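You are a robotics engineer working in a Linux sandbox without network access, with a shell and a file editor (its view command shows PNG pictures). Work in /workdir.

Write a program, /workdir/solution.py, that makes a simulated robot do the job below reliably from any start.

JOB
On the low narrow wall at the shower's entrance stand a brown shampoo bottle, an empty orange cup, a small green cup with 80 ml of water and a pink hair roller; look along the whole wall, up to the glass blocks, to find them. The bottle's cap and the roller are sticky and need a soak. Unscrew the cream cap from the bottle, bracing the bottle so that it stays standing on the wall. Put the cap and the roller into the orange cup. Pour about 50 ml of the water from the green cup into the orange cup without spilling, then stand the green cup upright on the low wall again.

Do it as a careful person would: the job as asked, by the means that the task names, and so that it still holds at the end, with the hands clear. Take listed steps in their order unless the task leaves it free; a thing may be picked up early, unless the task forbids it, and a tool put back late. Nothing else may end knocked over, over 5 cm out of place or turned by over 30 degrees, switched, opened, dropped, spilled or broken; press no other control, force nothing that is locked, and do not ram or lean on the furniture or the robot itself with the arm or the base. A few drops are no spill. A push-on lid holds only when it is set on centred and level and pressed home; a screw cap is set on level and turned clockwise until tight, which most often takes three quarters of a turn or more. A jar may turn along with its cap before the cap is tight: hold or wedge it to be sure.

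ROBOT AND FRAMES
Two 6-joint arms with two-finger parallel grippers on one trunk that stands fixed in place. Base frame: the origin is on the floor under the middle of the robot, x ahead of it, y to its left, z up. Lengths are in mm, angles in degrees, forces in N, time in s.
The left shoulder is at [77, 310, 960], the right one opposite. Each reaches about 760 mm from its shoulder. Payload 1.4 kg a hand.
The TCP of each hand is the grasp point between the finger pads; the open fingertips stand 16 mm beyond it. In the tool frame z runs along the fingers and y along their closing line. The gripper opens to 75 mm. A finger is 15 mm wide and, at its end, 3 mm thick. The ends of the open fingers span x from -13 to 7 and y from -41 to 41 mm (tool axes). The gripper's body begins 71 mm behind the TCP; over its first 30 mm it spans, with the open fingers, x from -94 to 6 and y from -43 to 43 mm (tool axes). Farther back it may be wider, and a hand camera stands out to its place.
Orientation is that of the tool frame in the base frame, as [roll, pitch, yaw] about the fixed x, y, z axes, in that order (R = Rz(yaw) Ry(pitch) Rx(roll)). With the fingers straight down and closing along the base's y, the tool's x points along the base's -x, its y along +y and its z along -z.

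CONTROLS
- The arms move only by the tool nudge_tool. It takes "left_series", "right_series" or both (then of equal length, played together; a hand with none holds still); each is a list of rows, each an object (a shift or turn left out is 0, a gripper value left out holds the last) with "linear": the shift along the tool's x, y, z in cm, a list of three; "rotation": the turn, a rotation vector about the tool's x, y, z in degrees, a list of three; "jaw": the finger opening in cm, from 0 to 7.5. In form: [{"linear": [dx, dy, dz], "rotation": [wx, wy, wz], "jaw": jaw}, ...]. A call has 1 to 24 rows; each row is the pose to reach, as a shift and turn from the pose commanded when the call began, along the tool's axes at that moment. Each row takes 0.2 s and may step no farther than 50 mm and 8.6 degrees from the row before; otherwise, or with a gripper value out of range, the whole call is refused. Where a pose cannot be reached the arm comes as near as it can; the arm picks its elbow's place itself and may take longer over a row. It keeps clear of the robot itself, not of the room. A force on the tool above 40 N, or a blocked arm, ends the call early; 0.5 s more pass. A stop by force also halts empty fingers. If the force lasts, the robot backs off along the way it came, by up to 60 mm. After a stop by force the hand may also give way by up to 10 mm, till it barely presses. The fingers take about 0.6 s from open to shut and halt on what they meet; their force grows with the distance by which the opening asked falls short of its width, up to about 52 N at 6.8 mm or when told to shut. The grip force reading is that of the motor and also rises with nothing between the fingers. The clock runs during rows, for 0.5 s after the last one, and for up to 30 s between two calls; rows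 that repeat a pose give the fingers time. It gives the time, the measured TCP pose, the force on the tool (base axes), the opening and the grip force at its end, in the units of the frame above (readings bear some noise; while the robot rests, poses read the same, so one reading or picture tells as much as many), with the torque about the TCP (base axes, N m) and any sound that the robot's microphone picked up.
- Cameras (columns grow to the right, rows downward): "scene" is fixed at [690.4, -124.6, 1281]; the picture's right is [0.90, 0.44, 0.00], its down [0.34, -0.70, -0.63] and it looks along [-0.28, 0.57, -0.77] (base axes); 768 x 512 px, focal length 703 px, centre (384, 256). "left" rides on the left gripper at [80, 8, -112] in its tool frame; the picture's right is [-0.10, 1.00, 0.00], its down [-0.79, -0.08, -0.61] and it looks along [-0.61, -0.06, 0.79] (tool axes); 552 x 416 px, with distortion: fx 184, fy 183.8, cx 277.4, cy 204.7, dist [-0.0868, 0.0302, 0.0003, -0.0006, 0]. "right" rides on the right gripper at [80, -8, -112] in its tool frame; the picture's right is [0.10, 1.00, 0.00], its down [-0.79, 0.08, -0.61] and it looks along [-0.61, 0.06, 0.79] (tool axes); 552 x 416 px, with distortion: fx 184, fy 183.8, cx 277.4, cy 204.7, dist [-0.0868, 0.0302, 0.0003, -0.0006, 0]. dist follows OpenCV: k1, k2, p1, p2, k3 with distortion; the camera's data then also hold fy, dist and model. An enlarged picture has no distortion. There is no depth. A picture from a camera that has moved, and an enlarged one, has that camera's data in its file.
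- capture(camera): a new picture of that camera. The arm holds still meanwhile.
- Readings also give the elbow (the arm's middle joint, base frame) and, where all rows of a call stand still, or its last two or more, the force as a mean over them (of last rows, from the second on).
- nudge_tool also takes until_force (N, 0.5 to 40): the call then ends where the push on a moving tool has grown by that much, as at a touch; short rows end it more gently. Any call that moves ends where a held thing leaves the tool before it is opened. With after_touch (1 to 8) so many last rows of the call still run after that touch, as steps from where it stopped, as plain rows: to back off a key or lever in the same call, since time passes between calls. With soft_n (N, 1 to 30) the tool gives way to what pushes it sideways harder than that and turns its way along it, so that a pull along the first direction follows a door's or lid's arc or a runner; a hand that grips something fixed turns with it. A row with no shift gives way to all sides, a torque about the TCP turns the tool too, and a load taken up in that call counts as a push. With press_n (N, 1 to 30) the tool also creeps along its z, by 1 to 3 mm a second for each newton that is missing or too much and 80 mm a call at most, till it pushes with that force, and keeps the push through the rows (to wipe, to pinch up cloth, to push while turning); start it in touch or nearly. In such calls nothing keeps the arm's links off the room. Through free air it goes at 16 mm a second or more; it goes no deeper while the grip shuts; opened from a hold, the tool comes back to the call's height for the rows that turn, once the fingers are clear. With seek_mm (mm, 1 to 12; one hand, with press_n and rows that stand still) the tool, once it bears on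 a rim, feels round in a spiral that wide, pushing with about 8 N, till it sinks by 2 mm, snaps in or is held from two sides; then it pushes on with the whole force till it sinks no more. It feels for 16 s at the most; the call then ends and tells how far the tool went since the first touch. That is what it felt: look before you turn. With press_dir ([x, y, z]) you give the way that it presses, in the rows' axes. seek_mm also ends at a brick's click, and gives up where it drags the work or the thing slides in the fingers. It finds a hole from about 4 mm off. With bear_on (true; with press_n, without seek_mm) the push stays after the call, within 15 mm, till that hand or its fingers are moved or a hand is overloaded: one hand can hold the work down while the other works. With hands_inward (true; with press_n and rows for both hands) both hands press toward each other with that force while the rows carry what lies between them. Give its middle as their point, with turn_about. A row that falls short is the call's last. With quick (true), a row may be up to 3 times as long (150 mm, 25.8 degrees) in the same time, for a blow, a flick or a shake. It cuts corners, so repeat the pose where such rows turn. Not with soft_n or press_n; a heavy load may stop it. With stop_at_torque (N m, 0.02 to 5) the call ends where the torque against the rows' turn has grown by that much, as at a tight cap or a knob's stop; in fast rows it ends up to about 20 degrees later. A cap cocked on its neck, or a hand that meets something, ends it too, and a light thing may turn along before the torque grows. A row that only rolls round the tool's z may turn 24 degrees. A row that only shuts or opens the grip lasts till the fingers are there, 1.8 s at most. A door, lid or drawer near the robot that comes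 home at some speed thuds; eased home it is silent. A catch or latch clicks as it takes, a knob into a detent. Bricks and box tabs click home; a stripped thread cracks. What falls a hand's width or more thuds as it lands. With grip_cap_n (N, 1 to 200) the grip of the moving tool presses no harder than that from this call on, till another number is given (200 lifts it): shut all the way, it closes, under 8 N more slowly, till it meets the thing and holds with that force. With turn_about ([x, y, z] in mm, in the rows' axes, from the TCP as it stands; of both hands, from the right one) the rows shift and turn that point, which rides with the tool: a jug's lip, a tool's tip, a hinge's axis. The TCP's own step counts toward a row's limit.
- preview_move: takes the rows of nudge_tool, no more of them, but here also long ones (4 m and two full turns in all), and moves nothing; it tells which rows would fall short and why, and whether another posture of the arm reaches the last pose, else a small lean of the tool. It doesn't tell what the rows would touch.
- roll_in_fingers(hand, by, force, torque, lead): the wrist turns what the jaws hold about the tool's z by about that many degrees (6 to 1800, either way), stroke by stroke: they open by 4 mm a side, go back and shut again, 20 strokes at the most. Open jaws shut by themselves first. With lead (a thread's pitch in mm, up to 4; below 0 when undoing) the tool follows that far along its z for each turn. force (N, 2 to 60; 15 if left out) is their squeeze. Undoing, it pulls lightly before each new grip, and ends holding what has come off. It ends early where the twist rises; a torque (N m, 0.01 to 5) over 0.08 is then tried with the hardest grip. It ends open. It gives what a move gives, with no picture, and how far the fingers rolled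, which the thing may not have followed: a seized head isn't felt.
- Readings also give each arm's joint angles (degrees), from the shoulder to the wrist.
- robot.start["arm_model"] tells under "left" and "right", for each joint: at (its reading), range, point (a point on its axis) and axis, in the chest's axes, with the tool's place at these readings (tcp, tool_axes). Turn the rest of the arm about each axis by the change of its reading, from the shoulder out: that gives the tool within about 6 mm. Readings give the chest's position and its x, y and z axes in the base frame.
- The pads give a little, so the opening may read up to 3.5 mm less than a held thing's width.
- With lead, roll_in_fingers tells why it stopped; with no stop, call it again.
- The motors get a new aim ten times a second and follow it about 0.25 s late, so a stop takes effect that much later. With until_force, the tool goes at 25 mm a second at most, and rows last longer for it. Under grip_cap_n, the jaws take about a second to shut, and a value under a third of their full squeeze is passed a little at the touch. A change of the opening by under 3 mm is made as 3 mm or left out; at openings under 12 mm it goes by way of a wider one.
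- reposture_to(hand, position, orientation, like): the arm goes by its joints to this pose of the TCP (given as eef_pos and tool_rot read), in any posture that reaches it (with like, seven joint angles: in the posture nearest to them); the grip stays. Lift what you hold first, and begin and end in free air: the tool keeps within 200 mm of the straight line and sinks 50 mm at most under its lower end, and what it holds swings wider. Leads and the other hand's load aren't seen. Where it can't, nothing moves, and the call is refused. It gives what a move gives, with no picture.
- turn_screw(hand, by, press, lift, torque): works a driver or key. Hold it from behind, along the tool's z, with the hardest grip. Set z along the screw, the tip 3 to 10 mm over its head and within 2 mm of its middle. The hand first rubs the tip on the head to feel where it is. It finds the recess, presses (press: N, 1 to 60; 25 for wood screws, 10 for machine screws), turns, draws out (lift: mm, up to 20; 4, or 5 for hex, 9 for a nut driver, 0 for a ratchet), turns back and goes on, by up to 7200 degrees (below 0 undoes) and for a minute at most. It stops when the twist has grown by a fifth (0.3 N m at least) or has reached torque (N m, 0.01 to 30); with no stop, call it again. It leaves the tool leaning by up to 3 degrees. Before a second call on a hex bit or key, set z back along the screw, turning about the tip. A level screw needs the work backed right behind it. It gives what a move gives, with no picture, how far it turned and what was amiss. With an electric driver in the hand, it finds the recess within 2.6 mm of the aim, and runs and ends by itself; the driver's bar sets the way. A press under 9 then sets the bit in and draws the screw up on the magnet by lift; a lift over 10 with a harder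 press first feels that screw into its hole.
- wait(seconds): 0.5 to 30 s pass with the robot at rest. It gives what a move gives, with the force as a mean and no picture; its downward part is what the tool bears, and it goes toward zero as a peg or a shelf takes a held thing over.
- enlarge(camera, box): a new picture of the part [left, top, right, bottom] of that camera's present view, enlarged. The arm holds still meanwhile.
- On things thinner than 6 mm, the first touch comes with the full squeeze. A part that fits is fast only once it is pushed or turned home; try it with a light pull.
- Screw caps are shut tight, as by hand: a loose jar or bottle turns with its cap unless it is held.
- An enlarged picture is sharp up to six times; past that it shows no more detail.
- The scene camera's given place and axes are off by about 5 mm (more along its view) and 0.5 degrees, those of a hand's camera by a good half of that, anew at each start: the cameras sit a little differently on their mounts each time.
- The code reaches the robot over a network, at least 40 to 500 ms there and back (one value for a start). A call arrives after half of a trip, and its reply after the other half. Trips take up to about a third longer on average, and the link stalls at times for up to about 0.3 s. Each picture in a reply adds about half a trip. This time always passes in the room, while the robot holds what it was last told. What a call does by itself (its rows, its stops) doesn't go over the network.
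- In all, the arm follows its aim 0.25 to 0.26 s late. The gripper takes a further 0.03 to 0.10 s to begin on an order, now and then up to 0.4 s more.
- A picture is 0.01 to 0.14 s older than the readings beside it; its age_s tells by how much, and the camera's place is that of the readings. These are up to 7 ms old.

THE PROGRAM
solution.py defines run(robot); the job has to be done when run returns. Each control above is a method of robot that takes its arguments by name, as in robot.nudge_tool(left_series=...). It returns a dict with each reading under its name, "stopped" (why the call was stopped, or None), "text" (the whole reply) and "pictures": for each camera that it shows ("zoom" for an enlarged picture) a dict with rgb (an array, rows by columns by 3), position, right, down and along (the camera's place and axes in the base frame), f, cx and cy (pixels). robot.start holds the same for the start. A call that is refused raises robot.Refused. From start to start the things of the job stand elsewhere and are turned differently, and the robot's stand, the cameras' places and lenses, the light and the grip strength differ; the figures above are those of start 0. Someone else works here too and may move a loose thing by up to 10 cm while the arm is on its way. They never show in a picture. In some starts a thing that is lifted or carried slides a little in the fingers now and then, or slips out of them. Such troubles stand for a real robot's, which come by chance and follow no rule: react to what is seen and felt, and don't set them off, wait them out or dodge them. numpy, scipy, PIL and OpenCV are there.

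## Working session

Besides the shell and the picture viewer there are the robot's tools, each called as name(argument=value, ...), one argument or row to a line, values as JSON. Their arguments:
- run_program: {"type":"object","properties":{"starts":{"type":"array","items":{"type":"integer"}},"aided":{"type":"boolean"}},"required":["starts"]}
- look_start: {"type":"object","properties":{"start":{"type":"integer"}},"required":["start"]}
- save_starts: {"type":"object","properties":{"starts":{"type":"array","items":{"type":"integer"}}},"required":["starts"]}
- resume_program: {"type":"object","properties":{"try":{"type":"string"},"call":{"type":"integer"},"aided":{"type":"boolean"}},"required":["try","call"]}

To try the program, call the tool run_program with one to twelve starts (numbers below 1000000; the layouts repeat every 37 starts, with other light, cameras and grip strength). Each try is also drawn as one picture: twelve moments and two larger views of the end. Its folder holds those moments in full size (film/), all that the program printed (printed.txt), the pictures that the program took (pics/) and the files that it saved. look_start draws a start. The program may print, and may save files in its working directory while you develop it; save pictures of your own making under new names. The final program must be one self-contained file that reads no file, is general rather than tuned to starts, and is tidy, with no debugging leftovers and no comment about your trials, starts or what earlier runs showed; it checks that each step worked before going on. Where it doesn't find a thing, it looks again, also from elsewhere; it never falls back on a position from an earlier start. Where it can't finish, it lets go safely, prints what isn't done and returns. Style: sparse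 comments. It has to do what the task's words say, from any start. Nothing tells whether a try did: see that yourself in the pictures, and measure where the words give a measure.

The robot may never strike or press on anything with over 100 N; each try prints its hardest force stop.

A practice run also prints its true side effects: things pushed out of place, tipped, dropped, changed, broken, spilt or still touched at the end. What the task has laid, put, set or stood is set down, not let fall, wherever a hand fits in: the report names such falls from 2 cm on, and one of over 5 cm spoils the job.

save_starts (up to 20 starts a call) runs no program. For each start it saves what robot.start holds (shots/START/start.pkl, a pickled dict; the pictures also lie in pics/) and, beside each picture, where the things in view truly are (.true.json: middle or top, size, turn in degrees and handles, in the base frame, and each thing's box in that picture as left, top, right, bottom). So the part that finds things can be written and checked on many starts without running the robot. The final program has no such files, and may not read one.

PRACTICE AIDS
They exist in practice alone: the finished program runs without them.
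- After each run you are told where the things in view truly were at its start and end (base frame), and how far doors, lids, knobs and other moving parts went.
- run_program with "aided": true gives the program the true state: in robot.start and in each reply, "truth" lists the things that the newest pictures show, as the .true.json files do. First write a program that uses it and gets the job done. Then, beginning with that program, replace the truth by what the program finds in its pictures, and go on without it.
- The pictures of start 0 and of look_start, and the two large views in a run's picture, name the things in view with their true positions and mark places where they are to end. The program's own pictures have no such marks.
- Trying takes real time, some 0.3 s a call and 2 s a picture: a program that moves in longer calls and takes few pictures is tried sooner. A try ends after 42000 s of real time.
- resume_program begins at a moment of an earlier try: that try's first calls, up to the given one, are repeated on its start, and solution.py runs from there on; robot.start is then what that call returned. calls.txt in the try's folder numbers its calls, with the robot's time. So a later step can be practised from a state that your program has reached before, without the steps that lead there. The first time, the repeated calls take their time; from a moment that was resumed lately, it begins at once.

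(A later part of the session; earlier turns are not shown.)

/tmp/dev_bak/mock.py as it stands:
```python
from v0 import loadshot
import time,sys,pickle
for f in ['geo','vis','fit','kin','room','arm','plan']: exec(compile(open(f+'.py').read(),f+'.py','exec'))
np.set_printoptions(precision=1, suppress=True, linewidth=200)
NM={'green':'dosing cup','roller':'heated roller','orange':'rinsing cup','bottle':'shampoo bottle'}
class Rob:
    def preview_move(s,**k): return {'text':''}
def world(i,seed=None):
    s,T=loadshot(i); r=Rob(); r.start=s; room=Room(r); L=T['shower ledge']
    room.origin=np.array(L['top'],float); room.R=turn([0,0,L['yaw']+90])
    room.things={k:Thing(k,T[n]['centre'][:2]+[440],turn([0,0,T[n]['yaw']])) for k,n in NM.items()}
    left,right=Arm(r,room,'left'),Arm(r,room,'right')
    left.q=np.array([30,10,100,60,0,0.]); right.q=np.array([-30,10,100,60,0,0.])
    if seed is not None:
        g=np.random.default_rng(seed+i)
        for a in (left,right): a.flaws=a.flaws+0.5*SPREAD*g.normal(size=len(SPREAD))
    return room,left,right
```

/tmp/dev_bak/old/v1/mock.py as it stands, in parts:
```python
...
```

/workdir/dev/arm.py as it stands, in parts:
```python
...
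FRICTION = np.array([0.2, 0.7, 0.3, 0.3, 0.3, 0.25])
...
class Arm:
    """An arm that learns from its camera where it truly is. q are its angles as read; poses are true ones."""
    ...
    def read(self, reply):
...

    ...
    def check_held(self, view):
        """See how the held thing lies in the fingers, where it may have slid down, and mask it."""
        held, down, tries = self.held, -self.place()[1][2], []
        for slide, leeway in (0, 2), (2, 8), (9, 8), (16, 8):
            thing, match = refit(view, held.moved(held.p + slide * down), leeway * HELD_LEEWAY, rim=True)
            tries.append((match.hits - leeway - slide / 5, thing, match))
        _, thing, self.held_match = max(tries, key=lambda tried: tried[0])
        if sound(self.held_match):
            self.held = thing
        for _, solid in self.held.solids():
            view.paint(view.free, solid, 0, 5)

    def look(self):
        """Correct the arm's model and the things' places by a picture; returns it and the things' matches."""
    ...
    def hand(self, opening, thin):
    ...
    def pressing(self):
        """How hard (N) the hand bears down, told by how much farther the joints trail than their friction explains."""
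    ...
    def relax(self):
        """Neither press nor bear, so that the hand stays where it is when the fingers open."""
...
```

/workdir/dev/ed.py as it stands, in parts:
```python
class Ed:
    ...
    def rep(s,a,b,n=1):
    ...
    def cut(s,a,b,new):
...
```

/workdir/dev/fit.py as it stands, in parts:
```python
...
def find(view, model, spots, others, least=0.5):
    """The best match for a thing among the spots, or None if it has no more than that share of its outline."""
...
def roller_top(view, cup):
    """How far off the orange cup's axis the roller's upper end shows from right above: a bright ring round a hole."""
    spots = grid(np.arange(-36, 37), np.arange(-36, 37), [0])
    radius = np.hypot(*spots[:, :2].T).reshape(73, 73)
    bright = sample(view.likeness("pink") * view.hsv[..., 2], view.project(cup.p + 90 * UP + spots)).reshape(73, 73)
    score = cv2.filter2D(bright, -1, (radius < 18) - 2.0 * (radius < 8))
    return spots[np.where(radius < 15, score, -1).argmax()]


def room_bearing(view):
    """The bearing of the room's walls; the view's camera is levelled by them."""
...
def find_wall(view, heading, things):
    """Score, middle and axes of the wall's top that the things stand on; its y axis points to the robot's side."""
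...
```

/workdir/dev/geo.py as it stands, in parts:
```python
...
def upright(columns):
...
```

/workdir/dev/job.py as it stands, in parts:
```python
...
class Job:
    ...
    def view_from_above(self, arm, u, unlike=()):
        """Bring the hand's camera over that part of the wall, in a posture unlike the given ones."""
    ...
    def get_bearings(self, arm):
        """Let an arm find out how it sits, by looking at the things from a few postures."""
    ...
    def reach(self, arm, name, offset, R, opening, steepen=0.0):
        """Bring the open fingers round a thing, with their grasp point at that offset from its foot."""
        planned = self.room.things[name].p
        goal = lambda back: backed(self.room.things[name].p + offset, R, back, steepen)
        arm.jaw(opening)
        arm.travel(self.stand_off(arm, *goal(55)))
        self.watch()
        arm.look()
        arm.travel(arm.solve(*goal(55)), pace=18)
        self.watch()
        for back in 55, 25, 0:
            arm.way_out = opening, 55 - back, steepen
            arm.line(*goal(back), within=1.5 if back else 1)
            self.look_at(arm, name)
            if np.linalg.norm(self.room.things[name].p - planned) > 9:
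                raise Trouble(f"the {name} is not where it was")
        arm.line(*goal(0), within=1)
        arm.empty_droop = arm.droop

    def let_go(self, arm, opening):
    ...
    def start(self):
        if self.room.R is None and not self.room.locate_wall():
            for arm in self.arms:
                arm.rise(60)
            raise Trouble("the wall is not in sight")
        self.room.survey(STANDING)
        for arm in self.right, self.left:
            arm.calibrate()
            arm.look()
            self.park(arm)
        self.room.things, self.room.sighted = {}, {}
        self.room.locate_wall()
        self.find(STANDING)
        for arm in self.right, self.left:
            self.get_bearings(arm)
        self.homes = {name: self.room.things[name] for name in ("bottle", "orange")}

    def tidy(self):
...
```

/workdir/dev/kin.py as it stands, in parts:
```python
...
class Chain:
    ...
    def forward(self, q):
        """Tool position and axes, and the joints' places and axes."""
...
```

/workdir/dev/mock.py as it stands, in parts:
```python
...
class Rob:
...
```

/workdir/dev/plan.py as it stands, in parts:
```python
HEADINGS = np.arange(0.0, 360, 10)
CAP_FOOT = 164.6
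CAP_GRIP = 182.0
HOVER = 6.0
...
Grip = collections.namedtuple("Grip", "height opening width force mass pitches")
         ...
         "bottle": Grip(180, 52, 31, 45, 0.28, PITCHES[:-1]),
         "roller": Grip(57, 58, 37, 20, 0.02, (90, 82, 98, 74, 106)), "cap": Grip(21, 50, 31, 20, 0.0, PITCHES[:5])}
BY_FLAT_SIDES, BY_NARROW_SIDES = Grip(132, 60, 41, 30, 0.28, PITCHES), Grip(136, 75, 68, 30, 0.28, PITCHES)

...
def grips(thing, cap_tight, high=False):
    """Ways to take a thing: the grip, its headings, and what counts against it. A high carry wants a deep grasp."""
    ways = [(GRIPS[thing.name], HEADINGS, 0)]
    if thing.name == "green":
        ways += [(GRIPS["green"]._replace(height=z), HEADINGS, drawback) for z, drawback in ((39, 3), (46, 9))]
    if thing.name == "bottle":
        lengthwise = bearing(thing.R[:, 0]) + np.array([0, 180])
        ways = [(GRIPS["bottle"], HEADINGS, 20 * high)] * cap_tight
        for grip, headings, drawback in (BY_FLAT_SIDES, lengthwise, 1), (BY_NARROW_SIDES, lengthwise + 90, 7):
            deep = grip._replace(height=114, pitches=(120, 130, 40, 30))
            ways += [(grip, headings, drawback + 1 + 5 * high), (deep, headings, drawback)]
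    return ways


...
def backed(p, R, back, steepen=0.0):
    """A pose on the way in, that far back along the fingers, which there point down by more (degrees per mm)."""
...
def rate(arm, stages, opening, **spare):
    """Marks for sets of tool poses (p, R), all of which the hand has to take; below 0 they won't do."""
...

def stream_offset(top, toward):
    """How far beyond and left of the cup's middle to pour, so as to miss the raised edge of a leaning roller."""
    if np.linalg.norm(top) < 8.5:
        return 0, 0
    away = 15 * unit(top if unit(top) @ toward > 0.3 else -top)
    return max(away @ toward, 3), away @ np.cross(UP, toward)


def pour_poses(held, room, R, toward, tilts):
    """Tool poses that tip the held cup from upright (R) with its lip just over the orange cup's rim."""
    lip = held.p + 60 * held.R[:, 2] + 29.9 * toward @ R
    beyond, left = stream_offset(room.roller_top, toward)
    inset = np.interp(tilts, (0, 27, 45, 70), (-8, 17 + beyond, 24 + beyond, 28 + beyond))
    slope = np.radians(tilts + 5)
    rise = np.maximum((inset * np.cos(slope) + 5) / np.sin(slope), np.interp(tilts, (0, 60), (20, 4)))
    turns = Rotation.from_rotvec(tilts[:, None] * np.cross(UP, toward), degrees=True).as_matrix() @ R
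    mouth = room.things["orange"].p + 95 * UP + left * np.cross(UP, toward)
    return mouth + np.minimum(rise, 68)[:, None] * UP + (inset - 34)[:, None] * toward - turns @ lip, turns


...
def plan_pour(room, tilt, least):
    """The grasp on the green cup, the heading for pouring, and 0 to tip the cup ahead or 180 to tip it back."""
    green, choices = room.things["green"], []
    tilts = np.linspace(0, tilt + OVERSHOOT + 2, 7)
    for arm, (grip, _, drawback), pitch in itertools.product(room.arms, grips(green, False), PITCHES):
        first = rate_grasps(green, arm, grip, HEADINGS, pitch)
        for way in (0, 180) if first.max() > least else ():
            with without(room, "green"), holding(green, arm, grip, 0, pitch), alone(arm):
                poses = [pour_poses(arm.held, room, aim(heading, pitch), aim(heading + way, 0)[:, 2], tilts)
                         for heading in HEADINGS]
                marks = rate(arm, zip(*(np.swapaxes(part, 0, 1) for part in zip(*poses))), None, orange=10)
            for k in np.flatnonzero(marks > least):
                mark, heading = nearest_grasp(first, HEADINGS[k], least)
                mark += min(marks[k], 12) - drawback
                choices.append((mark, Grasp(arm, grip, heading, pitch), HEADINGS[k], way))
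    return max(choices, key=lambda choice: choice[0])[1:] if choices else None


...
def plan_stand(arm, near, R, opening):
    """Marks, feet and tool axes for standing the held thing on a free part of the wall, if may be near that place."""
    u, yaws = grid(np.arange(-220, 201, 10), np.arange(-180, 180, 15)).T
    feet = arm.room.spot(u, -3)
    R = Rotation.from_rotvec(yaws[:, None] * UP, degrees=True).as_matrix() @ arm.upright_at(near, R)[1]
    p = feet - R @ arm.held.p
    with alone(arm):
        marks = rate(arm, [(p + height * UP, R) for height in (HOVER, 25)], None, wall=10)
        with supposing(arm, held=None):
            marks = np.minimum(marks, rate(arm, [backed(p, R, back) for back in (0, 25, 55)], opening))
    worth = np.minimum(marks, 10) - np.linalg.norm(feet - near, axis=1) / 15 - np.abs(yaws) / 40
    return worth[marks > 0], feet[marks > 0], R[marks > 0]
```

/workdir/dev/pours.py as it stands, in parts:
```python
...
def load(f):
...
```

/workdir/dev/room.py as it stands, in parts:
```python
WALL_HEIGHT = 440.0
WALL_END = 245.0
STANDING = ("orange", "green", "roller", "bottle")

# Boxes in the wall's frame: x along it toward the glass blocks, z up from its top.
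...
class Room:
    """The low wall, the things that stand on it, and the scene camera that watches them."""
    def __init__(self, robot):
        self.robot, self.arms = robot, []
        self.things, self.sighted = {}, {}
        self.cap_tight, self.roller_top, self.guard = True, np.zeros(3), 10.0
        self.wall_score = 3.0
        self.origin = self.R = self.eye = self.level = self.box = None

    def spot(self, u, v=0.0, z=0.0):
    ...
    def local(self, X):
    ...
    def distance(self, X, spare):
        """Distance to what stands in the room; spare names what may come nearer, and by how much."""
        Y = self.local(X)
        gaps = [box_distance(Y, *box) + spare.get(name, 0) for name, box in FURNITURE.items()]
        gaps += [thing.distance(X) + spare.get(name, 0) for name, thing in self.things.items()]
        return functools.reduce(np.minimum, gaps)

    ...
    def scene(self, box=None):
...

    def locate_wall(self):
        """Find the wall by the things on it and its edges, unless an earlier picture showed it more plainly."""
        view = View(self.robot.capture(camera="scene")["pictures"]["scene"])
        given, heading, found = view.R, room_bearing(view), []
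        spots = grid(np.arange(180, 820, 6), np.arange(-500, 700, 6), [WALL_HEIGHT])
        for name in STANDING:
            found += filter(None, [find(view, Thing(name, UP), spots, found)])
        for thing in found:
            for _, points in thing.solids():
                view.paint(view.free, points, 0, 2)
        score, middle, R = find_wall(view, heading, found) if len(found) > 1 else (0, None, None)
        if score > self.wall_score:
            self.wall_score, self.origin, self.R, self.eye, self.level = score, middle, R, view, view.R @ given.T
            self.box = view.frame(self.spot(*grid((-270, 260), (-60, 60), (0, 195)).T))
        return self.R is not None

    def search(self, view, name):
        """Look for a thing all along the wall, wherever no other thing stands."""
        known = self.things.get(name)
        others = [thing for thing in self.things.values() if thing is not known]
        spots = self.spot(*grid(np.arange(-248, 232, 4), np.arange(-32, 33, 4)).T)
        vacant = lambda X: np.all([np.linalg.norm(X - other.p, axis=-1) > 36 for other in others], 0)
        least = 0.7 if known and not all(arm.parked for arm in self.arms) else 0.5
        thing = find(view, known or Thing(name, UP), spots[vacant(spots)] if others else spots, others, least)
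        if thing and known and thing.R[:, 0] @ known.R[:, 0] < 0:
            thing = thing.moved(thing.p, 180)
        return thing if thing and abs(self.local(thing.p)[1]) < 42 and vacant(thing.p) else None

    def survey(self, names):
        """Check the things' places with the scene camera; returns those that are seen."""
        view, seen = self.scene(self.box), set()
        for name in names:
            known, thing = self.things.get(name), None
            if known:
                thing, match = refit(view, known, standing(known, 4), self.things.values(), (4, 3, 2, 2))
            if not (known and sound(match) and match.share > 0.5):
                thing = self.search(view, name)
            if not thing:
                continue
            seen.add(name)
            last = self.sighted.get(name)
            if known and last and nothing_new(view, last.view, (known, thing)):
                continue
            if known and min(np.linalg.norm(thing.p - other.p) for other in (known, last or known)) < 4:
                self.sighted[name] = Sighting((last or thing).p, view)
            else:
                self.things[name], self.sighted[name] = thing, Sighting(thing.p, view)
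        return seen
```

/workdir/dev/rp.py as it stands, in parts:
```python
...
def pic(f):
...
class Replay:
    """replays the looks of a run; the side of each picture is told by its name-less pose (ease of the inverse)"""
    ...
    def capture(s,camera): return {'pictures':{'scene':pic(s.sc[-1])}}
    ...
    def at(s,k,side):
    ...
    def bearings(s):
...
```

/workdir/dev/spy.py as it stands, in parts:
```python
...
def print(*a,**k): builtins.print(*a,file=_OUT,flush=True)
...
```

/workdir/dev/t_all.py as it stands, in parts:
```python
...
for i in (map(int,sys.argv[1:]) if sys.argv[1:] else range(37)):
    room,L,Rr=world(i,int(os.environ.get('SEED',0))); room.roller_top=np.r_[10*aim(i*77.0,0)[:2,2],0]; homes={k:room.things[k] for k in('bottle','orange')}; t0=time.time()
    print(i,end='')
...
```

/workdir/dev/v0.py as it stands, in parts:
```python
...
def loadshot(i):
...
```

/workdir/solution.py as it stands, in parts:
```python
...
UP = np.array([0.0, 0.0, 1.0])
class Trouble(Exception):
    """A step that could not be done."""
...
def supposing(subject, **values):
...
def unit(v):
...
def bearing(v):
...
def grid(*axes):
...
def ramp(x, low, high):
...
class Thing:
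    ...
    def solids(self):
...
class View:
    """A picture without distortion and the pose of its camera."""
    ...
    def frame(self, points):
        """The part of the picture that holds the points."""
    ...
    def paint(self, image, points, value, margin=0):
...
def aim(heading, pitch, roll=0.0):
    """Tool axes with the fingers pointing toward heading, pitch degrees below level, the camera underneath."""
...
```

View /tmp/a.png

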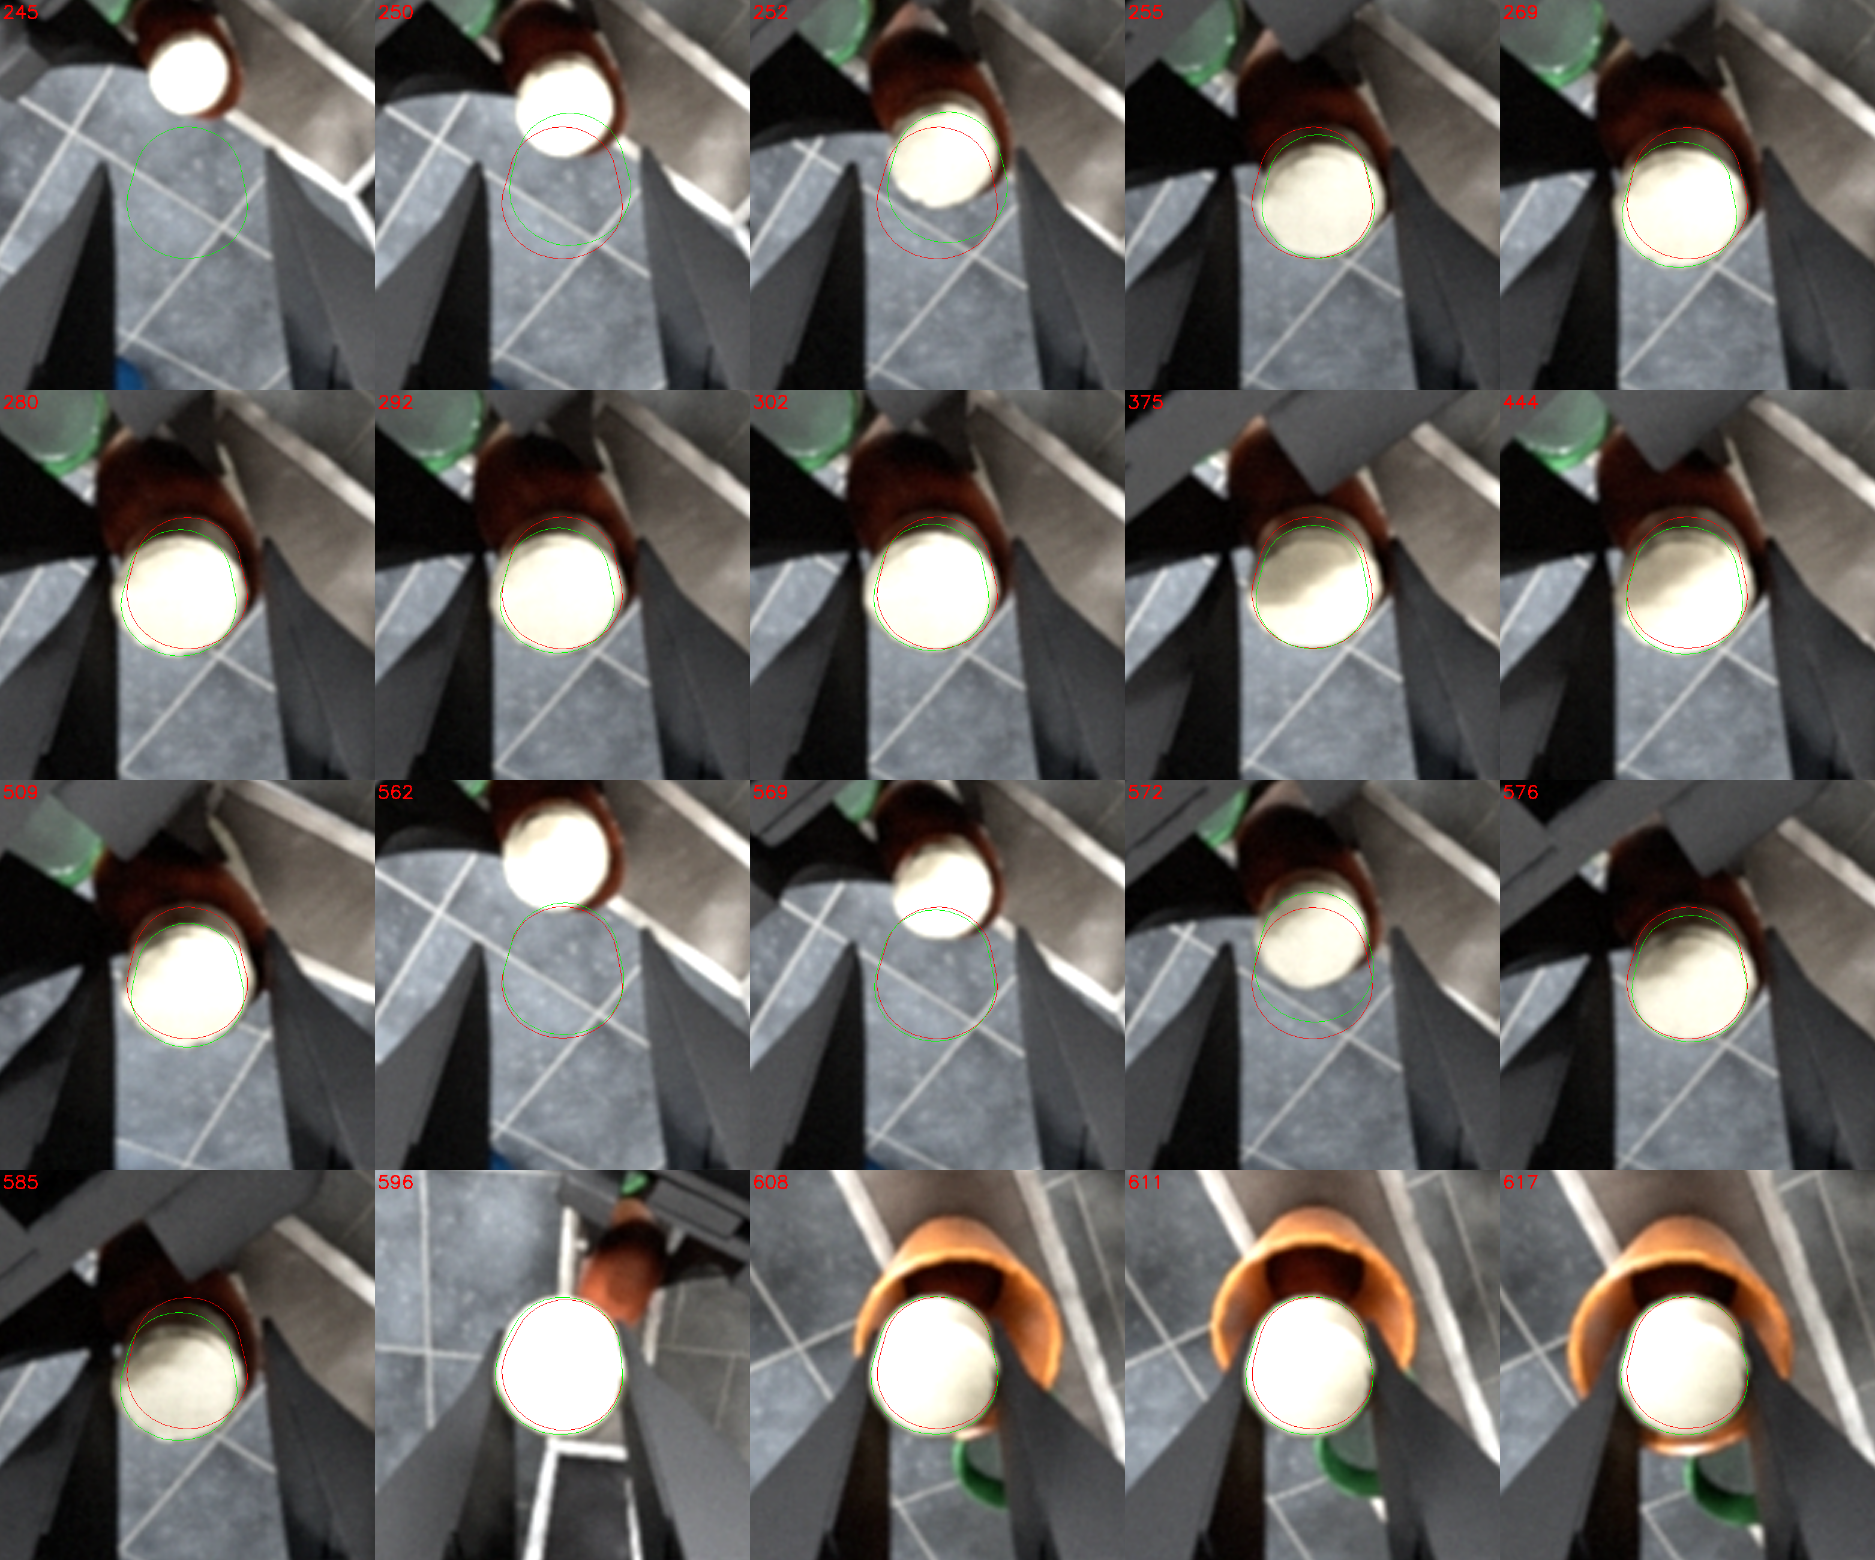

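```bash
cd /workdir/dev && python3 - <<'P'
from ed import Ed
with Ed('room.py') as e:
    e.rep('WALL_END = 245.0\n','WALL_END = 245.0\nPLAIN_SIGHT = 5.0\n')
    e.rep('''        self.wall_score = 3.0
        self.origin = self.R = self.eye = self.level = self.box = None
''','''        self.wall_score, self.wall_doubt = 1.0, 0.0
        self.origin = self.R = self.eye = self.level = None
''')
    e.rep('''        Y = self.local(X)
''','''        Y, spare = self.local(X), {"glass": -self.wall_doubt, **spare}
''')
    e.cut('    def locate_wall(self):','    def search(self','''    def place_wall(self, view, heading, things):
        """Place the wall by the things on it and its edges; returns whether no view has shown it more plainly."""
        for thing in things:
            for _, points in thing.solids():
                view.paint(view.free, points, 0, 2)
        score, middle, R = find_wall(view, heading, things) if len(things) > 1 else (0, None, None)
        if score <= self.wall_score:
            return False
        self.wall_score, self.wall_doubt, self.origin, self.R = score, 40 * (score < PLAIN_SIGHT), middle, R
        return True

    def locate_wall(self):
        view = View(self.robot.capture(camera="scene")["pictures"]["scene"])
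        given, heading, found = view.R, room_bearing(view), []
        spots = grid(np.arange(180, 820, 6), np.arange(-500, 700, 6), [WALL_HEIGHT])
        for name in STANDING:
            found += filter(None, [find(view, Thing(name, UP), spots, found)])
        if self.place_wall(view, heading, found):
            self.eye, self.level = view, view.R @ given.T
        return self.R is not None

''')
    e.rep('''        view, seen = self.scene(self.box), set()
''','''        view, seen = self.scene(self.eye.frame(self.spot(*grid((-270, 260), (-60, 60), (0, 195)).T))), set()
''')
with Ed('arm.py') as e:
    e.rep('where it may have slid down, and mask it','where it may have slid, and mask it')
    e.rep('(0, 2), (2, 8), (9, 8), (16, 8):','(0, 2), (2, 8), (9, 8), (16, 8), (-9, 8):')
    e.rep('leeway - slide / 5','leeway - abs(slide) / 5')
with Ed('plan.py') as e:
    e.rep('CAP_GRIP = 182.0','CAP_GRIP = 186.0')
    e.rep('Grip(57, 58, 37, 20, 0.02','Grip(55, 58, 37, 30, 0.02')
    e.rep('Grip(132, 60, 41','Grip(135, 60, 41')
    e.rep('height=114','height=120')
    e.cut('def stream_offset','def pour_poses','''def leaning_back(top, toward):
    """How squarely, from -1 to 1, a roller with its top that far off the cup's axis leans against the stream's way."""
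    return -unit(top) @ toward if top.any() else 0


def stream_offset(top, toward):
    """How far beyond and left of the cup's middle to pour: into the gap behind the roller, or else into its hole."""
    left = top @ np.cross(UP, toward)
    return (15, -left / 2) if leaning_back(top, toward) > 0.5 else (max(1.4 * top @ toward, 0), left)


''')
    e.rep('''                mark += min(marks[k], 12) - drawback
''','''                behind = ramp(leaning_back(room.roller_top, aim(HEADINGS[k] + way, 0)[:, 2]), 0.5, 0.9)
                mark += min(marks[k], 12) + 10 * behind - drawback
''')
    e.rep('''        with supposing(arm, held=None):
            marks = np.minimum(marks, rate(arm, [backed(p, R, back) for back in (0, 25, 55)], opening))
''','''        with supposing(arm, held=None):
            way_out, low = [backed(p, R, back) for back in (0, 25, 55)], max(24 + WALL_HEIGHT - p[0, 2], 0)
            marks = np.minimum(marks, rate(arm, way_out, opening, wall=low))
''')
with Ed('fit.py') as e:
    e.rep('''    """How far off the orange cup's axis the roller's upper end shows from right above: a bright ring round a hole."""''',
          '''    """How far off the orange cup's axis a leaning roller's top shows from right above: a bright ring round a hole."""''')
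    e.rep('''    return spots[np.where(radius < 15, score, -1).argmax()]
''','''    top = spots[np.where(radius < 15, score, -1).argmax()]
    return top * (np.linalg.norm(top) > 8.5)
''')
with Ed('job.py') as e:
    e.rep('''    def survey(self, names):
''','''    def make_out_wall(self):
        """Where the scene camera shows the wall only faintly, look at it with the hands' cameras."""
        room = self.room
        for u, arm in itertools.product((0, -60, 60), self.arms):
            if room.wall_score < PLAIN_SIGHT:
                with contextlib.suppress(NoWay):
                    self.view_from_above(arm, u)
                    room.place_wall(arm.look()[0], bearing(room.R[:, 0]), list(room.things.values()))
        if room.wall_score < PLAIN_SIGHT / 2:
            raise Trouble("the wall's edges do not show")
        room.wall_doubt = 0

    def survey(self, names):
''')
    e.rep('''            self.get_bearings(arm)
''','''            self.get_bearings(arm)
        self.make_out_wall()
''')
    e.rep('''        arm.empty_droop = arm.droop
''','''        arm.empty_droop = np.clip(arm.droop, -FRICTION, FRICTION)
        if arm.pressing() > 1:
            arm.relax()
''')
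P
sed -i 's/held=Thing(.cap.,\[0,0,17.4\]/held=Thing("cap",[0,0,21.4]/; s/print(. POUR.,G(g),\*map(int,r),end=..)/print(" POUR",G(g),*map(int,r),"lean %.1f"%leaning_back(room.roller_top,aim(sum(r),0)[:,2]),end="")/' t_all.py; grep -n "21.4\|lean" t_all.py | cut -c1-150
./mk.sh; awk 'length>120' ../solution.py; (timeout 560 python3 t_all.py $(seq 0 2 36) > /tmp/a0.txt 2>&1 &) ; timeout 560 python3 t_all.py $(seq 1 2 35) > /tmp/a1.txt 2>&1; sleep 5; cat /tmp/a0.txt /tmp/a1.txt | sort -n
```

```text
22:        with supposing(turner,held=Thing("cap",[0,0,21.4],aim(0,90).T),opening=30):
30:        print(" POUR",G(g),*map(int,r),"lean %.1f"%leaning_back(room.roller_top,aim(sum(r),0)[:,2]),end=""); back('orange'); back('bottle'); print(
0 b210>140 l31h180/40/40 m8; RETREAT g-15>25 l57h39/310/50 m14; o-127>-50 l66h80/80/90 m17; b140>-128 l68h136/46/50 LIFT m-1; BRACE r 80 15 122  b-128>175 l68h136/-10/50 LIFT m-1; ROL l37h55/0/74 o-50>-89 l66h80/80/90 m17; POUR l57h32/310/30 310 0 lean -0.6 36s
1 b86>64 l31h180/10/90 m20; BRACE r 68 25 130  ROL l37h55/230/74 o-104>-125 l66h80/330/90 m17; POUR l57h32/340/100 40 180 lean 0.8 20s
2 o-83>-119 l66h80/300/90 m17; g28>-45 l57h39/60/90 m17; b195>28 l31h180/300/130 m16; BRACE r 68 25 130  b28>195 l41h135/248/130 m11; ROL l37h55/250/74 POUR l57h32/300/40 300 0 lean 0.8 13s
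3 g11>-57 l57h39/40/90 m17; b191>16 l31h180/270/130 m18; BRACE r 68 22 126  b16>176 l41h135/68/50 m10; ROL l37h55/240/74 POUR l57h32/300/50 40 0 lean 1.0 13s
4 r-136>-160 r37h55/310/90 m20; o-40>-96 l66h80/310/90 m17; g46>-21 l57h32/320/100 m6; b121>52 l31h180/290/90 m18; BRACE r 70 20 120  b52>121 l41h135/70/90 m16; ROL l37h55/260/74 POUR l57h32/70/90 260 180 lean 0.7 g-21>34 l57h32/50/90 m7; o-96>-40 l66h80/310/90 m17; 58s
5 o-30>-83 l66h80/340/90 m17; g85>-9 l57h39/340/90 m15; b176>64 l31h180/250/120 m18; BRACE r 70 20 120  b64>176 l41h120/-110/120 m17; ROL l37h55/0/74 POUR l57h32/50/100 40 180 lean 1.0 g-9>44 l57h39/60/90 m16; o-83>-30 l66h80/310/90 m17; 23s
6 r-161>-184 l37h55/40/90 m20; o-11>-120 l66h80/310/90 m17; g76>-45 l57h32/330/100 m12; b171>28 l31h180/320/110 m18; BRACE r 71 20 120  b28>171 l41h120/-109/120 m16; ROL l37h55/260/74 POUR l57h32/290/40 270 0 lean 1.0 g-45>63 l57h39/60/100 m14; o-120>-11 l66h80/310/90 m17; 24s
7 o-13>-84 l66h80/320/90 m17; g71>-9 l57h39/340/90 m15; b161>64 l31h180/320/100 m18; BRACE r 70 22 126  b64>161 l41h135/70/60 m7; ROL l37h55/0/74 POUR l57h32/300/50 30 0 lean 0.9 g-9>62 l57h39/60/90 m15; o-84>-13 l66h80/300/90 m17; 35s
8 r-118>-184 l37h55/220/90 m20; o-23>-120 l66h80/310/90 m17; g65>-45 l57h32/330/100 m11; b157>28 l31h180/320/90 m18; BRACE r 71 22 126  b28>157 l41h135/251/90 m16; ROL l37h55/260/74 POUR l57h32/50/90 260 180 lean 1.0 g-45>51 l57h39/60/90 m15; o-120>-23 l66h80/300/90 m17; 24s
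9 r-126>-183 l37h55/230/90 m20; o-34>-119 l66h80/310/90 m17; g52>-45 l57h39/80/90 m16; b207>28 l31h180/270/130 m18; BRACE r 71 20 120  b28>207 l41h135/-109/130 m8; ROL l37h55/260/74 POUR l57h32/50/90 20 180 lean 0.7 g-45>41 l57h39/60/90 m17; o-119>-34 l66h80/310/90 m17; 18s
10 o-61>-97 l66h80/320/90 m17; g56>-9 l57h39/330/90 m15; b162>64 l31h180/260/110 m19; BRACE r 73 22 126  b64>162 l41h120/253/120 m17; ROL l37h55/0/74 POUR l57h32/30/100 30 180 lean 0.9 10s
11 r-132>-176 l37h55/220/90 m20; o-29>-98 l66h80/330/90 m17; g58>-9 l57h39/10/90 m16; b195>64 l31h180/280/130 m17; BRACE r 73 22 126  b64>195 l41h135/253/130 m15; ROL l37h55/240/74 POUR l57h32/290/40 290 0 lean 1.0 g-9>46 l57h39/40/100 m16; o-98>-29 l66h80/300/90 m17; 17s
12 r-125>-147 l37h55/250/90 m20; o-47>-83 l66h80/310/90 m17; g78>-9 l57h32/330/90 m12; b154>64 l31h180/320/90 m18; BRACE r 73 22 126  b64>154 l68h136/343/110 m6; ROL l37h55/260/74 POUR l57h32/300/40 30 0 lean 1.0 12s
13 o-127>-134 l66h80/330/90 m17; g12>-45 l57h39/330/90 m15; b109>28 l31h180/260/90 m20; BRACE r 76 28 134  b28>109 l41h135/-104/90 m18; ROL l37h55/230/74 POUR l57h32/30/100 260 180 lean 0.9 40s
14 g-34>29 l57h39/50/90 m16; b168>-44 l41h120/-87/120 LIFT m17; BRACE r 75 20 120  b-44>168 l41h120/-105/120 LIFT m17; ROL l37h55/250/74 POUR l57h32/20/100 20 180 lean 0.9 42s
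15 r-148>-159 l37h55/220/90 m20; o-52>-96 l66h80/310/90 m17; g40>-21 l57h32/330/100 m5; b121>52 l31h180/290/90 m19; BRACE r 72 22 126  b52>121 l41h135/252/90 m17; ROL l37h55/260/74 POUR l57h32/40/100 40 180 lean 0.8 g-21>22 l57h32/50/90 m5; o-96>-52 l66h80/300/90 m17; 30s
16 r-146>-205 r37h55/280/98 m20; b188>-152 r41h120/78/40 LIFT m5; BRACE l -89 15 110  b-152>188 r41h120/91/40 LIFT m5; ROL r37h55/50/74 POUR r57h32/10/50 320 0 lean 1.0 63s
17 o-61>-50 l66h80/280/90 m17; b177>-128 l41h120/33/40 LIFT m15; BRACE r 65 15 122  b-128>177 l41h120/65/40 LIFT m15; ROL l37h55/0/74 POUR l57h39/310/30 60 0 lean 1.0 12s
18 b158>112 r31h180/40/60 m17; BRACE l -16 15 95  b112>158 r41h120/344/40 m15; ROL r37h55/40/82 POUR r57h32/320/90 320 180 lean 1.0 15s
19 o-88>-97 l66h80/20/90 m17; g41>-9 l57h39/10/90 m16; b166>64 l31h180/320/100 m18; BRACE r 73 22 126  b64>166 l68h120/-17/120 m6; ROL l37h55/0/74 POUR l57h32/30/100 30 180 lean 1.0 17s
20 g95>50 r57h32/280/90 m9; b205>124 r41h120/53/40 m15; BRACE r 10 20 80  b124>205 r41h120/10/30 m12; ROL r37h55/80/74 POUR r57h32/0/90 90 180 lean 1.0 17s
21 r-118>-148 r37h55/310/90 m20; o-46>-84 l66h80/310/90 m17; g50>-9 l57h39/340/90 m15; b152>64 l31h180/320/90 m19; BRACE r 70 20 120  b64>152 l41h120/-110/120 m17; ROL l37h55/260/74 POUR l57h32/300/50 40 0 lean 0.7 20s
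22 r-180>-184 l37h55/220/90 m20; o-54>-120 l66h80/310/90 m17; g86>-45 l57h39/340/110 m13; b180>28 l31h180/260/120 m18; BRACE r 71 25 130  b28>180 l41h135/-109/130 m14; ROL l37h55/260/74 POUR l57h32/50/90 260 180 lean 1.0 g-45>20 l57h39/60/90 m17; o-120>-54 l66h80/310/90 m17; 28s
23 g-29>-45 l57h32/10/110 m9; b76>28 l31h180/40/90 m20; BRACE r 66 22 126  b28>76 l41h135/66/90 m18; ROL l37h55/220/74 POUR l57h32/20/100 20 180 lean 0.7 23s
24 r-118>-160 l37h55/260/90 m20; o-49>-96 l66h80/310/90 m17; g71>-21 l57h39/340/90 m15; b185>52 l31h180/280/120 m18; BRACE r 72 22 126  b52>185 l41h120/252/120 m15; ROL l37h55/260/74 POUR l57h32/50/110 50 180 lean 1.0 g-21>25 l57h39/70/90 m17; o-96>-49 l66h80/310/90 m17; 19s
25 o-91>-119 l66h80/290/90 m17; g23>-45 l57h39/20/90 m16; b165>28 l31h180/310/110 m18; BRACE r 68 25 130  b28>165 l41h120/248/120 m17; ROL l37h55/230/74 POUR l57h32/290/40 290 0 lean 1.0 16s
27 o-79>-83 l66h80/30/90 m17; g15>-9 l57h32/30/90 m6; b131>64 l31h180/330/90 m18; BRACE r 63 25 130  b64>131 l41h135/243/90 m16; ROL l37h55/0/74 POUR l57h32/90/90 260 180 lean 0.9 16s
29 b126>88 l31h180/300/90 m20; BRACE r 69 20 110  b88>126 l41h135/-111/100 m17; ROL r37h55/90/74 POUR r57h32/160/90 100 180 lean 0.9 13s
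31 o-38>-83 l66h80/350/90 m17; g66>-9 l57h39/340/90 m15; b176>64 l31h180/260/120 m18; BRACE r 73 22 126  b64>176 l41h120/253/120 m17; ROL l37h55/0/74 POUR l57h32/290/50 30 0 lean 1.0 g-9>37 l57h39/60/90 m16; o-83>-38 l66h80/310/90 m17; 12s
33 o4>-25 r66h80/320/90 m17; g115>50 l57h32/350/40 m-0; b210>124 r41h120/46/30 m11; BRACE r 11 15 95  b124>195 r41h120/11/40 m16; ROL r37h55/40/74 POUR r57h39/30/80 330 180 lean 0.6 19s
35 o-45>-72 l66h80/310/90 m17; g80>51 l57h39/0/90 m17; b189>124 l31h180/260/120 m12; BRACE r 76 15 122  b124>189 l68h120/-14/120 m5; ROL l37h55/270/74 POUR l57h32/30/50 40 0 lean 0.7 17s
```

```bash
cd /workdir/dev && cat /tmp/a0.txt | tail -7 | cut -c1-260; ls old/v9; mkdir -p /tmp/v9 && cp old/v9/*.py /tmp/v9/ && cp mock.py v0.py /tmp/v9/ && sed 's/,"lean %.1f"%leaning_back(room.roller_top,aim(sum(r),0)\[:,2\])//; s/room.roller_top=np.r_\[10/room.roller_top=np.r_[0/' t_all.py > /tmp/v9/t_all.py; cd /tmp/v9; (timeout 300 python3 t_all.py 0 16 17 20 > /tmp/b0.txt 2>&1 &) ; timeout 300 python3 t_all.py 33 35 14 18 7 1 2 > /tmp/b1.txt 2>&1; sleep 20; cat /tmp/b0.txt /tmp/b1.txt | sort -n
```

```text
20 g95>50 r57h32/280/90 m9; b205>124 r41h120/53/40 m15; BRACE r 10 20 80  b124>205 r41h120/10/30 m12; ROL r37h55/80/74 POUR r57h32/0/90 90 180 lean 1.0 17s
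22 r-180>-184 l37h55/220/90 m20; o-54>-120 l66h80/310/90 m17; g86>-45 l57h39/340/110 m13; b180>28 l31h180/260/120 m18; BRACE r 71 25 130  b28>180 l41h135/-109/130 m14; ROL l37h55/260/74 POUR l57h32/50/90 260 180 lean 1.0 g-45>20 l57h39/60/90 m17; o-120>-54 l66
24 r-118>-160 l37h55/260/90 m20; o-49>-96 l66h80/310/90 m17; g71>-21 l57h39/340/90 m15; b185>52 l31h180/280/120 m18; BRACE r 72 22 126  b52>185 l41h120/252/120 m15; ROL l37h55/260/74 POUR l57h32/50/110 50 180 lean 1.0 g-21>25 l57h39/70/90 m17; o-96>-49 l66h80/
26 BRACE r 21 20 80  ROL r37h55/30/74 o-30>-43 r66h80/330/90 m17; POUR r57h32/300/100 310 180 lean -0.3 9s
28 b146>88 l31h180/310/90 m20; BRACE r 84 20 120  b88>146 l41h120/-96/120 m17; ROL l37h55/250/74 POUR l57h32/30/90 30 180 lean 0.8 8s
30 o-91>-120 l66h80/300/90 m17; g51>-45 l57h39/340/90 m15; b152>28 l31h180/340/90 m19; BRACE r 73 25 130  b28>152 l68h120/343/120 m7; ROL l37h55/230/74 POUR l57h32/300/40 300 0 lean 0.9 10s
32 o-109>-122 l66h80/330/90 m17; g-21>-33 l57h39/40/100 m16; b116>40 l31h180/0/90 m18; BRACE r 72 22 126  b40>116 l41h135/72/90 m16; ROL l37h55/240/74 POUR l57h32/30/100 260 180 lean 0.7 22s
arm.py
fit.py
geo.py
job.py
kin.py
plan.py
room.py
solution.py
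vis.py
    from base import *
    from base import *
    from mock import *
    from mock import *
    from v0 import loadshot
    from v0 import loadshot
  File "/tmp/v9/mock.py", line 1, in <module>
  File "/tmp/v9/mock.py", line 1, in <module>
  File "/tmp/v9/t_all.py", line 1, in <module>
  File "/tmp/v9/t_all.py", line 1, in <module>
  File "/tmp/v9/v0.py", line 1, in <module>
  File "/tmp/v9/v0.py", line 1, in <module>
ModuleNotFoundError: No module named 'base'
ModuleNotFoundError: No module named 'base'
Traceback (most recent call last):
Traceback (most recent call last):
```

```bash
cd /workdir/dev && cat t_cups.py | head -40; cat pours.py
```

```text
from mock import *
import glob,json
rows=[]
for d in sorted(glob.glob('/workdir/runs/06[01]_*')):
    eye=np.array(json.load(open(d+'/pics/000_scene.json'))['position']); ims=[]
    for f in sorted(glob.glob(d+'/pics/*zoom.png')):
        j=json.load(open(f[:-3]+'json'))
        if np.linalg.norm(j['position']-eye)>1 and j['f']>400 and int(f[-12:-9])>60:
            im=cv2.imread(f); h,w=im.shape[:2]; hsv=cv2.cvtColor(im,cv2.COLOR_BGR2HSV)
            if ((abs(hsv[...,0].astype(int)-14)<7)&(hsv[...,1]>130))[h//4:-h//4,w//3:-w//3].mean()>.06:
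                im=cv2.resize(im[:,w//2-h//2:w//2+h//2],(190,190)); im=(255*(im/255)**.7).astype(np.uint8)
                cv2.putText(im,d[-3:]+' '+f[-12:-9],(2,14),0,.5,(0,255,0),1); ims.append(im)
    if len(ims)>=2: rows.append(np.vstack(ims[:2]))
rows+=[0*rows[0]]*(-len(rows)%8)
cv2.imwrite('/tmp/p.png',np.vstack([np.hstack(rows[i:i+8]) for i in range(0,len(rows),8)]))
import sys,glob,json
for f in ['geo','vis','fit','kin','room','arm','plan']: exec(compile(open(f+'.py').read(),f+'.py','exec'))
def load(f):
    j=json.load(open(f[:-3]+'json')); j['rgb']=cv2.imread(f)[...,::-1]; return View(j)
rows=[]
for d in sorted(glob.glob(f'/workdir/runs/{sys.argv[1]}_*')):
    eye=np.array(json.load(open(d+'/pics/000_scene.json'))['position']); out=[]; ims=[]
    for f in sorted(glob.glob(d+'/pics/*zoom.png')):
        j=json.load(open(f[:-3]+'json'))
        if np.linalg.norm(j['position']-eye)<1 and j['f']>3500:
            v=load(f); h,w=v.free.shape; r=v.R@v.rays(np.array([[w/2,h/2]]))[0]; p=v.p+r*(470-v.p[2])/r[2]-30*UP
            c=Thing('green',p); c,m=refit(v,c,standing(c,10),(),(12,8,5,3,2,1,1)); l=waterline(v,c)
            out.append(round(water(l),1) if l else None); ims.append(cv2.resize(cv2.imread(f)[:,w//2-h//2:w//2+h//2],(180,180)))
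    print(d[-12:],out,len(out)>1 and out[0] and out[-1] and round(out[0]-out[-1],1))
    if ims: rows.append(np.vstack([ims[0],ims[-1]]))
cv2.imwrite('/tmp/p.png',np.hstack(rows))
ends=[cv2.resize(cv2.imread(f)[600:,20:620],(450,300)) for f in sorted(glob.glob(f'/workdir/runs/{sys.argv[1]}_*/film.png'))]
ends+=[0*ends[0]]*(-len(ends)%4)
cv2.imwrite('/tmp/q.png',np.vstack([np.hstack(ends[i:i+4]) for i in range(0,len(ends),4)]))
```

```bash
cd /tmp/v9; cp /workdir/dev/base.py .; (timeout 300 python3 t_all.py 0 16 17 20 > /tmp/b0.txt 2>&1 &) ; timeout 300 python3 t_all.py 33 35 14 18 7 > /tmp/b1.txt 2>&1; sleep 30; cat /tmp/b0.txt /tmp/b1.txt | sort -n
cd /workdir/dev; cat > t_pw.py <<'P'
from mock import *
import glob,json
s0,T=loadshot(0); r=Rob(); r.start=s0; room=Room(r)
arm=Arm(r,room,'left'); v=View(s0['pictures']['left']); p,R=arm.chain.forward(arm.q)[:2]; off,ax=(v.p-p)@R,R.T@v.R
# pitch of the hand in the pictures between the two close-ups of the green cup
for d in sorted(glob.glob('/workdir/runs/0[456]*_*')):
    try: eye=np.array(json.load(open(d+'/pics/000_scene.json'))['position'])
    except Exception: continue
    js=[json.load(open(f)) for f in sorted(glob.glob(d+'/pics/*zoom.json'))]
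    big=[i for i,j in enumerate(js) if np.linalg.norm(j['position']-eye)<1 and j['f']>3500]
    if len(big)<2: continue
    out=[]
    for j in js[big[0]:big[1]]:
        if np.linalg.norm(j['position']-eye)>1 and j['f']<300:
            R=upright([j['right'],j['down'],j['along']])@ax.T; out.append(int(round(np.degrees(np.arctan2(-R[2,2],-R[2,0])))))
    print(d[14:],out[-9:])
P
python3 t_pw.py
```

```text
0 b210>140 l31h180/40/40 m8; RETREAT g-15>25 l57h39/310/50 m14; o-127>-50 l66h80/80/90 m17; b140>-128 l68h136/46/50 LIFT m-1; BRACE r 80 15 122  b-128>175 l68h136/-10/50 LIFT m-1; ROL l37h57/0/74 o-50>-89 l66h80/80/90 m17; POUR l57h32/310/30 310 0 31s
7 o-13>-84 l66h80/320/90 m17; g71>-9 l57h39/340/90 m15; b161>64 l31h180/320/100 m18; BRACE r 70 22 126  b64>161 l41h132/70/60 m7; ROL l37h57/0/74 POUR l57h32/250/50 250 0 g-9>62 l57h39/60/90 m15; o-84>-13 l66h80/300/90 m17; 24s
14 g-34>17 l57h39/80/90 m17; b168>-56 l41h132/-87/120 LIFT m11; BRACE r 74 20 120  b-56>168 l41h132/-106/120 LIFT m11; ROL l37h57/250/74 POUR l57h32/20/90 20 180 27s
16 r-146>-205 r37h57/280/98 m20; b188>-152 r41h114/78/40 LIFT m5; BRACE l -89 15 110  b-152>188 r41h114/91/40 LIFT m5; ROL r37h57/50/74 POUR r57h32/70/50 70 0 46s
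17 o-61>-50 l66h80/280/90 m17; b177>-128 l41h114/33/40 LIFT m15; BRACE r 65 15 122  b-128>177 l41h114/65/40 LIFT m15; ROL l37h57/0/74 POUR l57h39/310/30 290 0 9s
18 b158>112 r31h180/40/60 m17; BRACE l -16 15 95  b112>158 r41h114/344/40 m15; ROL r37h57/40/82 POUR r57h32/320/90 320 180 10s
20 g95>50 r57h32/280/90 m9; b205>124 r41h114/53/40 m15; BRACE r 10 20 80  b124>205 r41h114/10/30 m12; ROL r37h57/80/74 POUR r57h32/350/90 330 180 16s
33 o4>-25 r66h80/320/90 m17; g115>50 l57h32/350/40 m-0; b210>124 r41h114/46/30 m11; BRACE r 11 15 95  b124>195 r41h114/11/40 m16; ROL r37h57/40/74 POUR r57h39/40/70 300 0 21s
35 o-45>-72 l66h80/310/90 m17; g80>51 l57h39/0/90 m17; b189>124 l31h180/260/120 m12; BRACE r 76 15 122  b124>189 l68h114/-14/120 m5; ROL l37h57/270/74 POUR l57h32/20/90 20 180 18s
055_start102 [87, 88, 62, 60, 60, 86, 87, 87, 87]
055_start107 [87, 87, 87, 87, 63, 88, 89, 88, 88]
055_start74 [38, 38, 38, 38, 68, 40, 39, 39, 39]
055_start86 [51, 51, 52, 54, 81, 52, 54, 54, 53]
055_start88 [91, 91, 90, 90, 62, 90, 91, 91, 91]
055_start90 [70, 70, 70, 71]
055_start91 [27, 27, 27, 26, 54, 28, 27, 27, 27]
055_start92 [92, 92, 92, 92, 66, 92, 93, 93, 93]
055_start94 [87, 87, 87, 86, 61, 87, 88, 88, 88]
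060_start201 [71, 71, 71, 71, 97, 72, 71, 71, 71]
060_start205 [88, 88, 89, 64, 62, 89, 89, 89, 90]
060_start227 [37, 37, 37, 38, 66, 38, 37, 37, 37]
060_start231 [100, 100, 101, 75, 73, 100, 98, 98, 98]
060_start236 [102, 102, 103, 73, 69, 99, 102, 104, 104]
060_start244 [51, 51, 51, 53, 80, 51, 53, 53, 53]
060_start251 [71, 72, 71, 67, 93, 68, 70, 72, 72]
060_start255 [88, 88, 88, 87, 63, 87, 89, 89, 89]
060_start256 [39, 39, 39, 39, 77, 49, 50, 51, 51]
061_start259 [29, 30, 30, 30, 58, 30, 30, 30, 31]
061_start262 [91, 91, 91, 65, 63, 90, 91, 92, 92]
061_start265 [102, 102, 103, 76, 76, 102, 102, 103, 103]
061_start267 [111, 111, 111, 111, 84, 109, 110, 110, 111]
061_start270 [110, 110, 110, 110, 84, 114, 115, 114, 114]
061_start278 [99, 99, 99, 74, 71, 96, 99, 100, 99]
061_start287 [97, 96, 98, 70, 68, 95, 97, 98, 98]
061_start290 [99, 98, 99, 72, 71, 97, 99, 99, 100]
061_start295 [98, 98, 100, 73, 73, 100, 97, 97, 99]
```

```bash
cd /workdir/dev && cat > t_wf.py <<'P'
from rp import *
exec(open('job.py').read())
class Rb:
    def __init__(s,f): s.f=f
    def capture(s,camera): return {'pictures':{'scene':pic(s.f)}}
for f in sorted(glob.glob('/workdir/runs/061_start282/pics/*scene.png'))[:4]:
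    room=Room(Rb(f)); print(f[-14:],room.locate_wall(),round(room.wall_score,1),room.wall_doubt,room.origin,room.R is not None and bearing(room.R[:,0]))
for run in '061_start265','061_start287':
    r=Replay(run); r.bearings(); room=r.room; o=room.origin; print(run,room.wall_score,o)
    room.wall_score=2; room.origin=room.spot(25)
    for k in r.hand[9],r.hand[11]:
        arm=r.at(k,'left'); print(room.place_wall(arm.look()[0],bearing(room.R[:,0]),list(room.things.values())),round(room.wall_score,1),room.wall_doubt,room.origin-o)
P
python3 t_wf.py; ./mk.sh; awk 'length>120' ../solution.py; grep -n "\.box" ../solution.py; mkdir -p old/v10; cp geo.py vis.py fit.py kin.py room.py arm.py plan.py job.py ../solution.py old/v10/
```

```text
/000_scene.png True 2.7 40 [343.7 186.8 440. ] 90.17097405489203
/001_scene.png True 2.6 40 [343.7 186.  440. ] 90.16729028843233
/006_scene.png True 2.7 40 [349.4 154.8 440. ] 90.18186732890798
/011_scene.png True 2.7 40 [346.2 183.1 440. ] 90.17261856071309
061_start265 8.664866978006684 [344.2 180.6 440. ]
True 4.1 40 [-4.8  3.2 -0. ]
True 7.2 0 [-5.  -0.8 -0. ]
061_start287 6.111478255203081 [348.6 176.5 440. ]
True 5.5 0 [-4.2  1.2 -0. ]
True 6.3 0 [-3.5 -0.4 -0. ]
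```

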